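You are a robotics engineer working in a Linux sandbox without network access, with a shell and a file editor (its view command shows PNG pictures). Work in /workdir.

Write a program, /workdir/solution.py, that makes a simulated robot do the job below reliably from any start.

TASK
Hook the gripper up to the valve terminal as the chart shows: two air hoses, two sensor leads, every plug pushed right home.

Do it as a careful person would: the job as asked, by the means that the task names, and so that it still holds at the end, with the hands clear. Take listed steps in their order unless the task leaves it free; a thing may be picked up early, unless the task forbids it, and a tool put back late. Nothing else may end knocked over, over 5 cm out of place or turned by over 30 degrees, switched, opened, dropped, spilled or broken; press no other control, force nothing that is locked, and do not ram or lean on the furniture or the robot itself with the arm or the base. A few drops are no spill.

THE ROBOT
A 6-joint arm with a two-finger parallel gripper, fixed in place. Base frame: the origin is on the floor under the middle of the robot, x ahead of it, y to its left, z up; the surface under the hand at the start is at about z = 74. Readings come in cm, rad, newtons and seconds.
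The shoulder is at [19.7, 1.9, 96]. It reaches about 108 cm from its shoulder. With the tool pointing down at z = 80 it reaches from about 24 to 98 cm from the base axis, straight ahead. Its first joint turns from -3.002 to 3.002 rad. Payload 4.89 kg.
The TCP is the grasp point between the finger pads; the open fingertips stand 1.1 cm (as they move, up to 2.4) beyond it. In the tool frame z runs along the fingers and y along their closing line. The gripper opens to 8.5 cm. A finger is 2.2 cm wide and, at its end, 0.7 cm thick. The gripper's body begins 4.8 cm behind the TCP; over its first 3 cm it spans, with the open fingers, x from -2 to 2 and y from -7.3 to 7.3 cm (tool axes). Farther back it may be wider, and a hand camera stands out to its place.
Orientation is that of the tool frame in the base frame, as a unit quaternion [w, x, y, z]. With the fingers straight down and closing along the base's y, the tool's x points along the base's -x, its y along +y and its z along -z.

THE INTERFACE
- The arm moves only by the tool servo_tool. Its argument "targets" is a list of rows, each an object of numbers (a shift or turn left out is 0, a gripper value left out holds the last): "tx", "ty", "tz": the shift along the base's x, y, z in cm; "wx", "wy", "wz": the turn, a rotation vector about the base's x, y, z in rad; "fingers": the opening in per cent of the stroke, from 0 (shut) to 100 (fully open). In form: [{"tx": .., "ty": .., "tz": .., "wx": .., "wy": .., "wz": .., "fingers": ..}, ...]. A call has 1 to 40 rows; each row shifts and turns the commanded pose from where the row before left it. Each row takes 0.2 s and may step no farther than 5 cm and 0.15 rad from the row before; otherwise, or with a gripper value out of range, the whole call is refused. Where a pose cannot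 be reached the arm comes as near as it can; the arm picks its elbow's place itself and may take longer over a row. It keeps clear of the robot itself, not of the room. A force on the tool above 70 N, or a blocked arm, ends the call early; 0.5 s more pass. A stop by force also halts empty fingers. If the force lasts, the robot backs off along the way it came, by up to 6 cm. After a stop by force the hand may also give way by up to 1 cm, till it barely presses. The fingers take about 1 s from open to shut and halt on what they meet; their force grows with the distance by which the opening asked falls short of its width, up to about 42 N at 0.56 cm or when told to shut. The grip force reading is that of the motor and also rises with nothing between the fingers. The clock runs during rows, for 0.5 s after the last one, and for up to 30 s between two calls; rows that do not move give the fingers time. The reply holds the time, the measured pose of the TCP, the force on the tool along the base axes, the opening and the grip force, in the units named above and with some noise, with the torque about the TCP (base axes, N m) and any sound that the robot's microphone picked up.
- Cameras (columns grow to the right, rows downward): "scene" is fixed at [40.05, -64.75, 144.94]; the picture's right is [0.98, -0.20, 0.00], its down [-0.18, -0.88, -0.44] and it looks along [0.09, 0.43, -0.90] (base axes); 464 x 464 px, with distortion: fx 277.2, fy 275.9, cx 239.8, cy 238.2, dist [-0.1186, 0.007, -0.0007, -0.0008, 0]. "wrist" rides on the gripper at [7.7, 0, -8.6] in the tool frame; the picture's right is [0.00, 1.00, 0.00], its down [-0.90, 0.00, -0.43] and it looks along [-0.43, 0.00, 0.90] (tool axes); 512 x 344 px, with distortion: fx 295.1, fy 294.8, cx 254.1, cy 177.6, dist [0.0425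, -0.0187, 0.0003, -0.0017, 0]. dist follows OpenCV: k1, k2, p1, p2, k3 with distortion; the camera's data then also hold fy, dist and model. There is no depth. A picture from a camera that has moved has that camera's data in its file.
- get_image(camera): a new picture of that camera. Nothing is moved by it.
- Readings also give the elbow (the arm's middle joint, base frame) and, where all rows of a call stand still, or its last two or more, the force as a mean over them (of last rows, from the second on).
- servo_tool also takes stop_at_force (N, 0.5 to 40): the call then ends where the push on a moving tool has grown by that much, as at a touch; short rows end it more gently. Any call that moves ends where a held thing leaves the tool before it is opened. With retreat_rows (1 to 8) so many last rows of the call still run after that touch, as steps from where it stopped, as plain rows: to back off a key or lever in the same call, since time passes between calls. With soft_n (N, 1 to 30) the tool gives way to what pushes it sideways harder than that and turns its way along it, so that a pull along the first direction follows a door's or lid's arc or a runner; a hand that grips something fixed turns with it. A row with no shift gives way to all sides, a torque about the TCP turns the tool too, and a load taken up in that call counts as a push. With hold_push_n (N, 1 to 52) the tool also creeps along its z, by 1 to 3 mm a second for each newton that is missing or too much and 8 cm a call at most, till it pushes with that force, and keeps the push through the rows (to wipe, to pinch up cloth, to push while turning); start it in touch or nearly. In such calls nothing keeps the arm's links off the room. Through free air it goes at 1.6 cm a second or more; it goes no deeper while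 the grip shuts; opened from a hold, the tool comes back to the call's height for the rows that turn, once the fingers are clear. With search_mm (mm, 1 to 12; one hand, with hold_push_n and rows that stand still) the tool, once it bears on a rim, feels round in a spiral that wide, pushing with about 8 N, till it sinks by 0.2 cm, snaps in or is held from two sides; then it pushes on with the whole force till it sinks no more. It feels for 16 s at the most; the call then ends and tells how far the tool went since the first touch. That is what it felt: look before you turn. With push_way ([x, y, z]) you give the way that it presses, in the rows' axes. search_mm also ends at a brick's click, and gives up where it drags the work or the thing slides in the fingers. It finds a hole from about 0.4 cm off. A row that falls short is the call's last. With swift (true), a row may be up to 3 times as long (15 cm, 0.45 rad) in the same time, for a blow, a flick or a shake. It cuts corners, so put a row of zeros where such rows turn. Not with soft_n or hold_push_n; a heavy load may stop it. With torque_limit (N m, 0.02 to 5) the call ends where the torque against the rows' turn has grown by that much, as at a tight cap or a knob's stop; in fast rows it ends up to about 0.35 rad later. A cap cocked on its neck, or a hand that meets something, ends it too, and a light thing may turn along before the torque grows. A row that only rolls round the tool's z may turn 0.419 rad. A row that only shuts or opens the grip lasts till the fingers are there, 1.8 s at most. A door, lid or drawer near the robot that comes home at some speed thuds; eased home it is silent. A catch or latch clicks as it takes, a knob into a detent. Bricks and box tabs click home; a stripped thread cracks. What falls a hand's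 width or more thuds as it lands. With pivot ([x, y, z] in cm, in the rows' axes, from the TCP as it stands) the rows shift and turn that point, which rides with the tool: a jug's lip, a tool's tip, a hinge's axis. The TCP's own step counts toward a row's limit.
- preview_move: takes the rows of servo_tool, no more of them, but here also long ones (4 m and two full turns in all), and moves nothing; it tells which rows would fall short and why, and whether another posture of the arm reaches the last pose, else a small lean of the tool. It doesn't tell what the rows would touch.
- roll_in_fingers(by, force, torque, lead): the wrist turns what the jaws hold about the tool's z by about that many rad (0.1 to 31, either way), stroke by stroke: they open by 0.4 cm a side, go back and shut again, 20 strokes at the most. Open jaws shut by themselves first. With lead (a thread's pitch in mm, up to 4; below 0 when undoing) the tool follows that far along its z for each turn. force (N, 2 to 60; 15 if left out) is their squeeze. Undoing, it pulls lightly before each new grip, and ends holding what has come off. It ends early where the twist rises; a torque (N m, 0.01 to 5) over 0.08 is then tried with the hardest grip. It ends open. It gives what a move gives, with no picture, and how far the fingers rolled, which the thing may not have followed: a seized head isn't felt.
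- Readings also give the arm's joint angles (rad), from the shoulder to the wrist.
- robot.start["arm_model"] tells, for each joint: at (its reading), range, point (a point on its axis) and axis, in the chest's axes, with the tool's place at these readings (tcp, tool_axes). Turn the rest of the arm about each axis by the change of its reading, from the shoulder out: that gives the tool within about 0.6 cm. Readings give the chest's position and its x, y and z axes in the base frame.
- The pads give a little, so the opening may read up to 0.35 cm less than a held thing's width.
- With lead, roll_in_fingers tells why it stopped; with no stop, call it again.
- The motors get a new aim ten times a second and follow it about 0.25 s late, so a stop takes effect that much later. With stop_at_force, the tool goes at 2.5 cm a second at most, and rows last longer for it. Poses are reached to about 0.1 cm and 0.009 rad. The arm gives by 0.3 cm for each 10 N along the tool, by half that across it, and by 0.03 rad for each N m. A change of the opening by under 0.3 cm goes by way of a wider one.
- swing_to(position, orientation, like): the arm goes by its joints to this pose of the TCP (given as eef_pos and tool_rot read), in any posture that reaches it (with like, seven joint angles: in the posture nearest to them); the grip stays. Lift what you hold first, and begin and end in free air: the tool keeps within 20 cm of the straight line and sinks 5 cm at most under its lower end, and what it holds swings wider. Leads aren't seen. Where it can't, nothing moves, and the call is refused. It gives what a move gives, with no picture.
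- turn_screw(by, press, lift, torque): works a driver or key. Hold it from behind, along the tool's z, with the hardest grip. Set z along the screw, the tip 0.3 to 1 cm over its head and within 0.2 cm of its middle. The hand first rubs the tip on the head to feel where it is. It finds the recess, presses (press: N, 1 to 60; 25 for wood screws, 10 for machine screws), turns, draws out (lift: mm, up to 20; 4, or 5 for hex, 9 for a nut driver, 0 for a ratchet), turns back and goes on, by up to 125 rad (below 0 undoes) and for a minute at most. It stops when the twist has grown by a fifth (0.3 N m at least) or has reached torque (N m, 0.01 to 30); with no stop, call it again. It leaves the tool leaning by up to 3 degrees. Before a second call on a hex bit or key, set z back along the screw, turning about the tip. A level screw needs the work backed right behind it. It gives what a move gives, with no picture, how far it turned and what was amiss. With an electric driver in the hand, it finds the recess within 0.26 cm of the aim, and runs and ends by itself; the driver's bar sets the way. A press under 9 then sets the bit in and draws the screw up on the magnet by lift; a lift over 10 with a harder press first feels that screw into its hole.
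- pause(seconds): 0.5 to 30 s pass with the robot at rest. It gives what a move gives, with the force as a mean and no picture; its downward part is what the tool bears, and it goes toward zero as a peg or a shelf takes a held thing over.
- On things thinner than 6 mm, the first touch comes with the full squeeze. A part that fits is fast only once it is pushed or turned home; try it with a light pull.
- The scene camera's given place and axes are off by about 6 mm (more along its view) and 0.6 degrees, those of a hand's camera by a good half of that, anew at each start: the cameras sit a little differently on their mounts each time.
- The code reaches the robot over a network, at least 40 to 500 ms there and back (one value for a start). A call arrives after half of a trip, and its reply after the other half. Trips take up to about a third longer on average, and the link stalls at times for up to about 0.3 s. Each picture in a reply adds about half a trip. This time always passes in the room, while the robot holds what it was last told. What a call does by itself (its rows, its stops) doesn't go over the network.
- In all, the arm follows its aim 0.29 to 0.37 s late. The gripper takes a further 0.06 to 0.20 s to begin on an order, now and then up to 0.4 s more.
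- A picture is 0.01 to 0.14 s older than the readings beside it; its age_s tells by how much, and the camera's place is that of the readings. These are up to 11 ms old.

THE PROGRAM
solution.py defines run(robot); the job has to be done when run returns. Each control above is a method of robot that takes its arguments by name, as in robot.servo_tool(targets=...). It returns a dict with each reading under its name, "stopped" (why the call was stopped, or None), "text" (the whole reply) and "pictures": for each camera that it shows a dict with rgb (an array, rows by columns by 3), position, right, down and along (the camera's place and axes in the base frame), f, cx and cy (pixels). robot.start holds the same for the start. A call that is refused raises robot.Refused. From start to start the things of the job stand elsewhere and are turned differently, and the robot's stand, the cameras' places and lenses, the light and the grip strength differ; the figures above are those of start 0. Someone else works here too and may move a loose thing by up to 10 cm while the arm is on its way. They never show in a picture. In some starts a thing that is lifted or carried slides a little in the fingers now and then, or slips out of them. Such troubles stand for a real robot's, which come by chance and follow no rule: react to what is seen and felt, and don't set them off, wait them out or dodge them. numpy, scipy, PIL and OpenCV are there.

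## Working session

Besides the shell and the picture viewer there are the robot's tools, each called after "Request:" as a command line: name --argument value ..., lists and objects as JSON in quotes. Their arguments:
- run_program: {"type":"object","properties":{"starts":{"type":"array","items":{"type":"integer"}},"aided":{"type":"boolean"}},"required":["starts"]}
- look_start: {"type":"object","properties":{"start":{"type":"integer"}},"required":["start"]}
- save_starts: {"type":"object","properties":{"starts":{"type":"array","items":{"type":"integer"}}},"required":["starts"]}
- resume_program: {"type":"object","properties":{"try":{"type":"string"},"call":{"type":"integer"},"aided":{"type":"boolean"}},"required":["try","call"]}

Start 0 reads:
t: 0.0
eef_pos: [26.01, -47.17, 109.68]
tool_rot: [0.0, 0.0, 1.0, 0.0]
force: [-0.4, -0.4, 0.2]
wrist_torque: [-0.01, 0.0, -0.03]
grip_width: 8.48
grip_force: 0.1
joint angles: [-1.435, 0.012, 0.0, 1.677, 1.689, 1.571, -1.435]
elbow: [6.66, -0.29, 138.73]
chest position: [0.01, -0.01, 96.0]
chest axes: [[1.0, 0.0, 0.0], [0.0, 1.0, 0.0], [0.0, 0.0, 1.0]]
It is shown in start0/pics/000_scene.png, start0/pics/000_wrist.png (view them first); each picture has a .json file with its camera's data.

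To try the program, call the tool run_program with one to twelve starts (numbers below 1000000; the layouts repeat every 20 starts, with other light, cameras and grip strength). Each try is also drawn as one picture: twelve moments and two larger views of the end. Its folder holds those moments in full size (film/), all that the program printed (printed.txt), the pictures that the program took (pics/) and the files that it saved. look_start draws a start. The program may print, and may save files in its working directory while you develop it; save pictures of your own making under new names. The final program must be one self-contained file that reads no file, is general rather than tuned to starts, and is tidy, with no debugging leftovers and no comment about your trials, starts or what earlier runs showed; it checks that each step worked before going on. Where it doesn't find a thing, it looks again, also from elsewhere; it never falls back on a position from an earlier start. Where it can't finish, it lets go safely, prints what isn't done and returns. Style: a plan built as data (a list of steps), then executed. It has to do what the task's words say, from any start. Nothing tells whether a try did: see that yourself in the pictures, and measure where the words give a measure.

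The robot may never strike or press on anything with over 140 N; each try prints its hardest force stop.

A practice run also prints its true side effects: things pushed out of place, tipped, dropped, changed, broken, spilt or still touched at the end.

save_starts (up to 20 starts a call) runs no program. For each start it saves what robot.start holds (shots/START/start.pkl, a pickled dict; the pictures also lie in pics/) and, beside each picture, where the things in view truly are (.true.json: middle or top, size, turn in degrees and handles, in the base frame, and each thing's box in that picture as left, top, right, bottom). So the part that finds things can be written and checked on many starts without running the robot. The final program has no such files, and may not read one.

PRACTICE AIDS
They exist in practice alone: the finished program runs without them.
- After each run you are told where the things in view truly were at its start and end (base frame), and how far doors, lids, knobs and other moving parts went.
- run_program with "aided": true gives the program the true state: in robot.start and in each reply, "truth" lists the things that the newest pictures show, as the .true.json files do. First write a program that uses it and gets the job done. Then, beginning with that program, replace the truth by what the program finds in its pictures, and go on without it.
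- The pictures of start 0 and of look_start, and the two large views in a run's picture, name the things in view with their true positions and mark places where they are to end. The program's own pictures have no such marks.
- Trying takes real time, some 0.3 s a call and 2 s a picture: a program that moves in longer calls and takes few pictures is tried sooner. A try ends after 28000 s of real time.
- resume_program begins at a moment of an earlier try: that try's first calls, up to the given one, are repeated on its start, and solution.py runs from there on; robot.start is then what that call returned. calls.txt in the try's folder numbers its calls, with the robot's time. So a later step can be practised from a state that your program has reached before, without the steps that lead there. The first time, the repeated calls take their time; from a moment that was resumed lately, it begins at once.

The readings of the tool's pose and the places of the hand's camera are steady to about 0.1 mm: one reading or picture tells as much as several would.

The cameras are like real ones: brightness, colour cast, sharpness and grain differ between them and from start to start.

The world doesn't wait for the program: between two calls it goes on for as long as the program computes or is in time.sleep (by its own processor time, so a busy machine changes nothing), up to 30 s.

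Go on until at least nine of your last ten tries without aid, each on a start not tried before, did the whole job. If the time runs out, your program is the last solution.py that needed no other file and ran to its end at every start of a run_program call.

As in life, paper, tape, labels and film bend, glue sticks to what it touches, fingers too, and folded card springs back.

```bash
cd /workdir; ls -laR . | head -50; cat start0/pics/*.json; nproc; free -g; python3 -c "import numpy, scipy, cv2, PIL; print(numpy.__version__, scipy.__version__, cv2.__version__, PIL.__version__)"
```

```text
.:
total 16
drwxr-xr-x  4 agent agent 4096 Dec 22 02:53 .
drwxr-xr-x 22 root  root  4096 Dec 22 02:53 ..
drwxr-xr-x  2 agent agent 4096 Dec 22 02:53 pics
drwxr-xr-x  3 agent agent 4096 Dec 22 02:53 start0

./pics:
total 8
drwxr-xr-x 2 agent agent 4096 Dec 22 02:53 .
drwxr-xr-x 4 agent agent 4096 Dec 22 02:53 ..

./start0:
total 12
drwxr-xr-x 3 agent agent 4096 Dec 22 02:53 .
drwxr-xr-x 4 agent agent 4096 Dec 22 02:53 ..
drwxr-xr-x 2 agent agent 4096 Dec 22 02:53 pics

./start0/pics:
total 500
drwxr-xr-x 2 agent agent   4096 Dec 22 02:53 .
drwxr-xr-x 3 agent agent   4096 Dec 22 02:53 ..
-rw-r--r-- 1 agent agent    272 Jan  1  1970 000_scene.json
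-rw-r--r-- 1 agent agent 270150 Jan  1  1970 000_scene.png
-rw-r--r-- 1 agent agent    270 Jan  1  1970 000_wrist.json
-rw-r--r-- 1 agent agent 224062 Jan  1  1970 000_wrist.png
{"position": [40.05, -64.75, 144.94], "right": [0.9807, -0.1957, 0.0], "down": [-0.1762, -0.8825, -0.436], "along": [0.0853, 0.4275, -0.9], "f": 277.2, "cx": 239.8, "cy": 238.2, "fy": 275.9, "dist": [-0.1186, 0.007, -0.0007, -0.0008, 0], "model": "radial", "age_s": 0.033}{"position": [18.41, -47.22, 118.26], "right": [-0.0004, 1.0, 0.0008], "down": [0.9027, 0.0, 0.4302], "along": [0.4302, 0.0009, -0.9027], "f": 295.1, "cx": 254.1, "cy": 177.6, "fy": 294.8, "dist": [0.0425, -0.0187, 0.0003, -0.0017, 0], "model": "radial", "age_s": 0.031}2
               total        used        free      shared  buff/cache   available
Mem:               3           0           3           0           0           3
Swap:              0           0           0
2.3.5 1.16.1 4.12.0 12.3.0
```

View /workdir/start0/pics/000_scene.png

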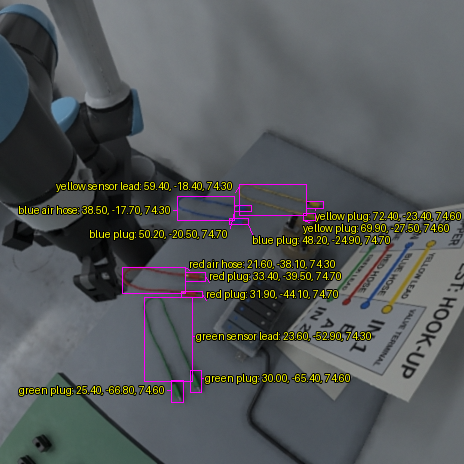

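View /workdir/start0/pics/000_wrist.png

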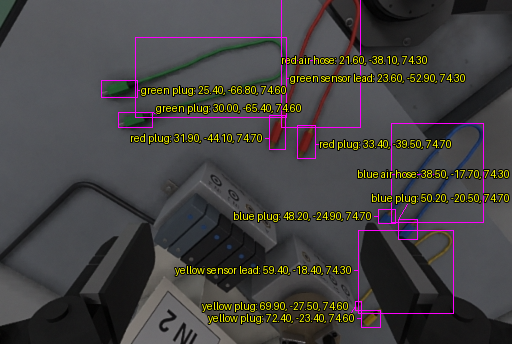

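Request:
save_starts --starts '[0,1,2,3,4,5,6,7,8,9,10,11,12,13,14,15,16,17,18,19]'

```text
shots/0: start.pkl, pics/000_scene.true.json, pics/000_wrist.true.json
shots/1: start.pkl, pics/000_scene.true.json, pics/000_wrist.true.json
shots/2: start.pkl, pics/000_scene.true.json, pics/000_wrist.true.json
shots/3: start.pkl, pics/000_scene.true.json, pics/000_wrist.true.json
shots/4: start.pkl, pics/000_scene.true.json, pics/000_wrist.true.json
shots/5: start.pkl, pics/000_scene.true.json, pics/000_wrist.true.json
shots/6: start.pkl, pics/000_scene.true.json, pics/000_wrist.true.json
shots/7: start.pkl, pics/000_scene.true.json, pics/000_wrist.true.json
shots/8: start.pkl, pics/000_scene.true.json, pics/000_wrist.true.json
shots/9: start.pkl, pics/000_scene.true.json, pics/000_wrist.true.json
shots/10: start.pkl, pics/000_scene.true.json, pics/000_wrist.true.json
shots/11: start.pkl, pics/000_scene.true.json, pics/000_wrist.true.json
shots/12: start.pkl, pics/000_scene.true.json, pics/000_wrist.true.json
shots/13: start.pkl, pics/000_scene.true.json, pics/000_wrist.true.json
shots/14: start.pkl, pics/000_scene.true.json, pics/000_wrist.true.json
shots/15: start.pkl, pics/000_scene.true.json, pics/000_wrist.true.json
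shots/16: start.pkl, pics/000_scene.true.json, pics/000_wrist.true.json
shots/17: start.pkl, pics/000_scene.true.json, pics/000_wrist.true.json
shots/18: start.pkl, pics/000_scene.true.json, pics/000_wrist.true.json
shots/19: start.pkl, pics/000_scene.true.json, pics/000_wrist.true.json
```

```bash
cd /workdir; ls -R shots/0; cat shots/0/pics/*.true.json; python3 -c "
import pickle
d=pickle.load(open('shots/0/start.pkl','rb'))
for k,v in d.items():
    if k=='pictures':
        for c,p in v.items():
            print(c,{a:(b if a!='rgb' else b.shape) for a,b in p.items()})
    else: print(k,repr(v))
"
```

```text
shots/0:
pics
start.pkl

shots/0/pics:
000_scene.json
000_scene.png
000_scene.true.json
000_wrist.json
000_wrist.png
000_wrist.true.json
{"time_s": 0.0, "things": [{"name": "yellow sensor lead", "centre": [59.4, -18.4, 74.3], "corners": [[52.3, -11.8, 74.2], [50.4, -14.7, 74.2], [67.7, -26.2, 74.6], [70.2, -22.1, 74.6]], "top_z": 74.7, "box": [239, 184, 306, 215]}, {"name": "yellow plug", "centre": [72.4, -23.4, 74.6], "size": [1.5, 1.3, 5.0], "yaw": -121.0, "tilt": 90, "foot_top_z": [74.0, 75.3], "box": [306, 201, 323, 208]}, {"name": "yellow plug", "centre": [69.9, -27.5, 74.6], "size": [1.5, 1.3, 5.0], "yaw": -121.0, "tilt": 90, "foot_top_z": [74.0, 75.3], "box": [303, 213, 315, 220]}, {"name": "blue air hose", "centre": [38.5, -17.7, 74.3], "corners": [[32.5, -12.6, 74.0], [31.0, -15.8, 74.0], [45.8, -23.8, 74.7], [47.8, -19.4, 74.7]], "top_z": 74.7, "box": [177, 196, 234, 220]}, {"name": "blue plug", "centre": [50.2, -20.5, 74.7], "size": [1.6, 1.4, 5.0], "yaw": -115.0, "tilt": 90, "foot_top_z": [74.0, 75.4], "box": [234, 205, 251, 211]}, {"name": "blue plug", "centre": [48.2, -24.9, 74.7], "size": [1.6, 1.4, 5.0], "yaw": -115.0, "tilt": 90, "foot_top_z":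 [74.0, 75.4], "box": [229, 218, 248, 224]}, {"name": "red air hose", "centre": [21.6, -38.1, 74.3], "corners": [[15.2, -34.1, 74.2], [14.1, -36.9, 74.2], [29.5, -43.3, 74.7], [31.0, -38.7, 74.7]], "top_z": 74.7, "box": [122, 267, 185, 293]}, {"name": "red plug", "centre": [33.4, -39.5, 74.7], "size": [1.6, 1.4, 5.0], "yaw": -108.0, "tilt": 90, "foot_top_z": [74.0, 75.4], "box": [185, 272, 205, 281]}, {"name": "red plug", "centre": [31.9, -44.1, 74.7], "size": [1.6, 1.4, 5.0], "yaw": -108.0, "tilt": 90, "foot_top_z": [74.0, 75.4], "box": [181, 291, 202, 297]}, {"name": "green sensor lead", "centre": [23.6, -52.9, 74.3], "corners": [[19.2, -44.7, 74.2], [24.6, -64.4, 74.6], [29.2, -62.9, 74.6], [22.8, -43.4, 74.2]], "top_z": 74.7, "box": [144, 297, 192, 381]}, {"name": "green plug", "centre": [30.0, -65.4, 74.6], "size": [1.5, 1.3, 5.0], "yaw": -163.0, "tilt": 90, "foot_top_z": [74.0, 75.3], "box": [190, 370, 201, 392]}, {"name": "green plug", "centre": [25.4, -66.8, 74.6], "size": [1.5, 1.3, 5.0], "yaw": -163.0, "tilt": 90, "foot_top_z": [74.0, 75.3], "box": [171, 380, 183, 402]}]}{"time_s": 0.0, "things": [{"name": "yellow sensor lead", "centre": [59.4, -18.4, 74.3], "corners": [[52.3, -11.8, 74.2], [50.4, -14.7, 74.2], [67.7, -26.2, 74.6], [70.2, -22.1, 74.6]], "top_z": 74.7, "box": [358, 230, 453, 313]}, {"name": "yellow plug", "centre": [72.4, -23.4, 74.6], "size": [1.5, 1.3, 5.0], "yaw": -121.0, "tilt": 90, "foot_top_z": [74.0, 75.3], "box": [361, 310, 380, 327]}, {"name": "yellow plug", "centre": [69.9, -27.5, 74.6], "size": [1.5, 1.3, 5.0], "yaw": -121.0, "tilt": 90, "foot_top_z": [74.0, 75.3], "box": [355, 301, 361, 310]}, {"name": "blue air hose", "centre": [38.5, -17.7, 74.3], "corners": [[32.5, -12.6, 74.0], [31.0, -15.8, 74.0], [45.8, -23.8, 74.7], [47.8, -19.4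, 74.7]], "top_z": 74.7, "box": [391, 123, 483, 222]}, {"name": "blue plug", "centre": [50.2, -20.5, 74.7], "size": [1.6, 1.4, 5.0], "yaw": -115.0, "tilt": 90, "foot_top_z": [74.0, 75.4], "box": [398, 219, 417, 239]}, {"name": "blue plug", "centre": [48.2, -24.9, 74.7], "size": [1.6, 1.4, 5.0], "yaw": -115.0, "tilt": 90, "foot_top_z": [74.0, 75.4], "box": [378, 209, 395, 223]}, {"name": "red air hose", "centre": [21.6, -38.1, 74.3], "corners": [[15.2, -34.1, 74.2], [14.1, -36.9, 74.2], [29.5, -43.3, 74.7], [31.0, -38.7, 74.7]], "top_z": 74.7, "box": [281, -1, 360, 127]}, {"name": "red plug", "centre": [33.4, -39.5, 74.7], "size": [1.6, 1.4, 5.0], "yaw": -108.0, "tilt": 90, "foot_top_z": [74.0, 75.4], "box": [297, 125, 315, 158]}, {"name": "red plug", "centre": [31.9, -44.1, 74.7], "size": [1.6, 1.4, 5.0], "yaw": -108.0, "tilt": 90, "foot_top_z": [74.0, 75.4], "box": [269, 115, 285, 149]}, {"name": "green sensor lead", "centre": [23.6, -52.9, 74.3], "corners": [[19.2, -44.7, 74.2], [24.6, -64.4, 74.6], [29.2, -62.9, 74.6], [22.8, -43.4, 74.2]], "top_z": 74.7, "box": [135, 37, 286, 117]}, {"name": "green plug", "centre": [30.0, -65.4, 74.6], "size": [1.5, 1.3, 5.0], "yaw": -163.0, "tilt": 90, "foot_top_z": [74.0, 75.3], "box": [118, 112, 152, 127]}, {"name": "green plug", "centre": [25.4, -66.8, 74.6], "size": [1.5, 1.3, 5.0], "yaw": -163.0, "tilt": 90, "foot_top_z": [74.0, 75.3], "box": [101, 80, 137, 97]}]}stopped None
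text 't: 0.0\neef_pos: [26.01, -47.17, 109.68]\ntool_rot: [0.0, 0.0, 1.0, 0.0]\nforce: [-0.4, -0.4, 0.2]\nwrist_torque: [-0.01, 0.0, -0.03]\ngrip_width: 8.48\ngrip_force: 0.1\njoint angles: [-1.435, 0.012, 0.0, 1.677, 1.689, 1.571, -1.435]\nelbow: [6.66, -0.29, 138.73]\nchest position: [0.01, -0.01, 96.0]\nchest axes: [[1.0, 0.0, 0.0], [0.0, 1.0, 0.0], [0.0, 0.0, 1.0]]'
t 0.0
eef_pos [26.01, -47.17, 109.68]
tool_rot [0.0, 0.0, 1.0, 0.0]
force [-0.4, -0.4, 0.2]
wrist_torque [-0.01, 0.0, -0.03]
grip_width 8.48
grip_force 0.1
joint angles [-1.435, 0.012, 0.0, 1.677, 1.689, 1.571, -1.435]
elbow [6.66, -0.29, 138.73]
chest position [0.01, -0.01, 96.0]
chest axes [[1.0, 0.0, 0.0], [0.0, 1.0, 0.0], [0.0, 0.0, 1.0]]
scene {'position': array([ 40.05, -64.75, 144.94]), 'right': array([ 0.9807, -0.1957,  0.    ]), 'down': array([-0.1762, -0.8825, -0.436 ]), 'along': array([ 0.0853,  0.4275, -0.9   ]), 'f': 277.2, 'cx': 239.8, 'cy': 238.2, 'fy': 275.9, 'dist': array([-0.1186,  0.007 , -0.0007, -0.0008,  0.    ]), 'model': 'radial', 'age_s': 0.033, 'rgb': (464, 464, 3)}
wrist {'position': array([ 18.41, -47.22, 118.26]), 'right': array([-4.e-04,  1.e+00,  8.e-04]), 'down': array([0.9027, 0.    , 0.4302]), 'along': array([ 4.302e-01,  9.000e-04, -9.027e-01]), 'f': 295.1, 'cx': 254.1, 'cy': 177.6, 'fy': 294.8, 'dist': array([ 0.0425, -0.0187,  0.0003, -0.0017,  0.    ]), 'model': 'radial', 'age_s': 0.031, 'rgb': (344, 512, 3)}
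arm_model {'at': [-1.43396, 0.01239, 0.0, 1.67674, 1.6893, 1.5708, -1.43379], 'range': [[-2.96706, 2.96706], [-1.65806, 1.95477], [0.0, 0.0], [0.03491, 2.86234], [-1.15192, 4.76475], [-2.96706, 2.96706], [-3.05433, 3.05433]], 'point': [[6.0, 0.0, 0.0], [19.67, 1.88, 0.0], [19.67, 1.88, 0.0], [6.77, -0.43, 42.5], [12.08, -38.99, 37.86], [24.66, -37.26, 37.86], [26.02, -47.16, 27.86]], 'axis': [[0.0, 0.0, 1.0], [0.9906, 0.1365, 0.0], [0.0, 0.0, 0.0], [0.9906, 0.1365, 0.0], [-0.9906, -0.1365, 0.0], [-0.1365, 0.9906, 0.0], [0.0, 0.0, -1.0]], 'slides': [False, False, False, False, False, False, False], 'tcp': [26.02, -47.16, 13.66], 'tool_axes': [[-1.0, 0.0, 0.0], [0.0, 1.0, 0.0], [0.0, 0.0, -1.0]]}
```

```bash
cd /workdir; mkdir -p v; python3 -c "
import pickle,cv2,numpy as np
for g in range(0,20,4):
  rows=[]
  for s in range(g,g+4):
    d=pickle.load(open(f'shots/{s}/start.pkl','rb'))
    a=d['pictures']['scene']['rgb'];b=d['pictures']['wrist']['rgb']
    im=np.zeros((464,464+512,3),np.uint8); im[:a.shape[0],:a.shape[1]]=a; im[:b.shape[0],464:464+b.shape[1]]=b
    cv2.putText(im,str(s),(480,400),0,1,(255,255,255),2)
    rows.append(im)
  im=np.vstack([np.hstack(rows[:2]),np.hstack(rows[2:])])
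  cv2.imwrite(f'v/ov{g}.png',im[...,::-1])
"
```

```text
(no output)
```

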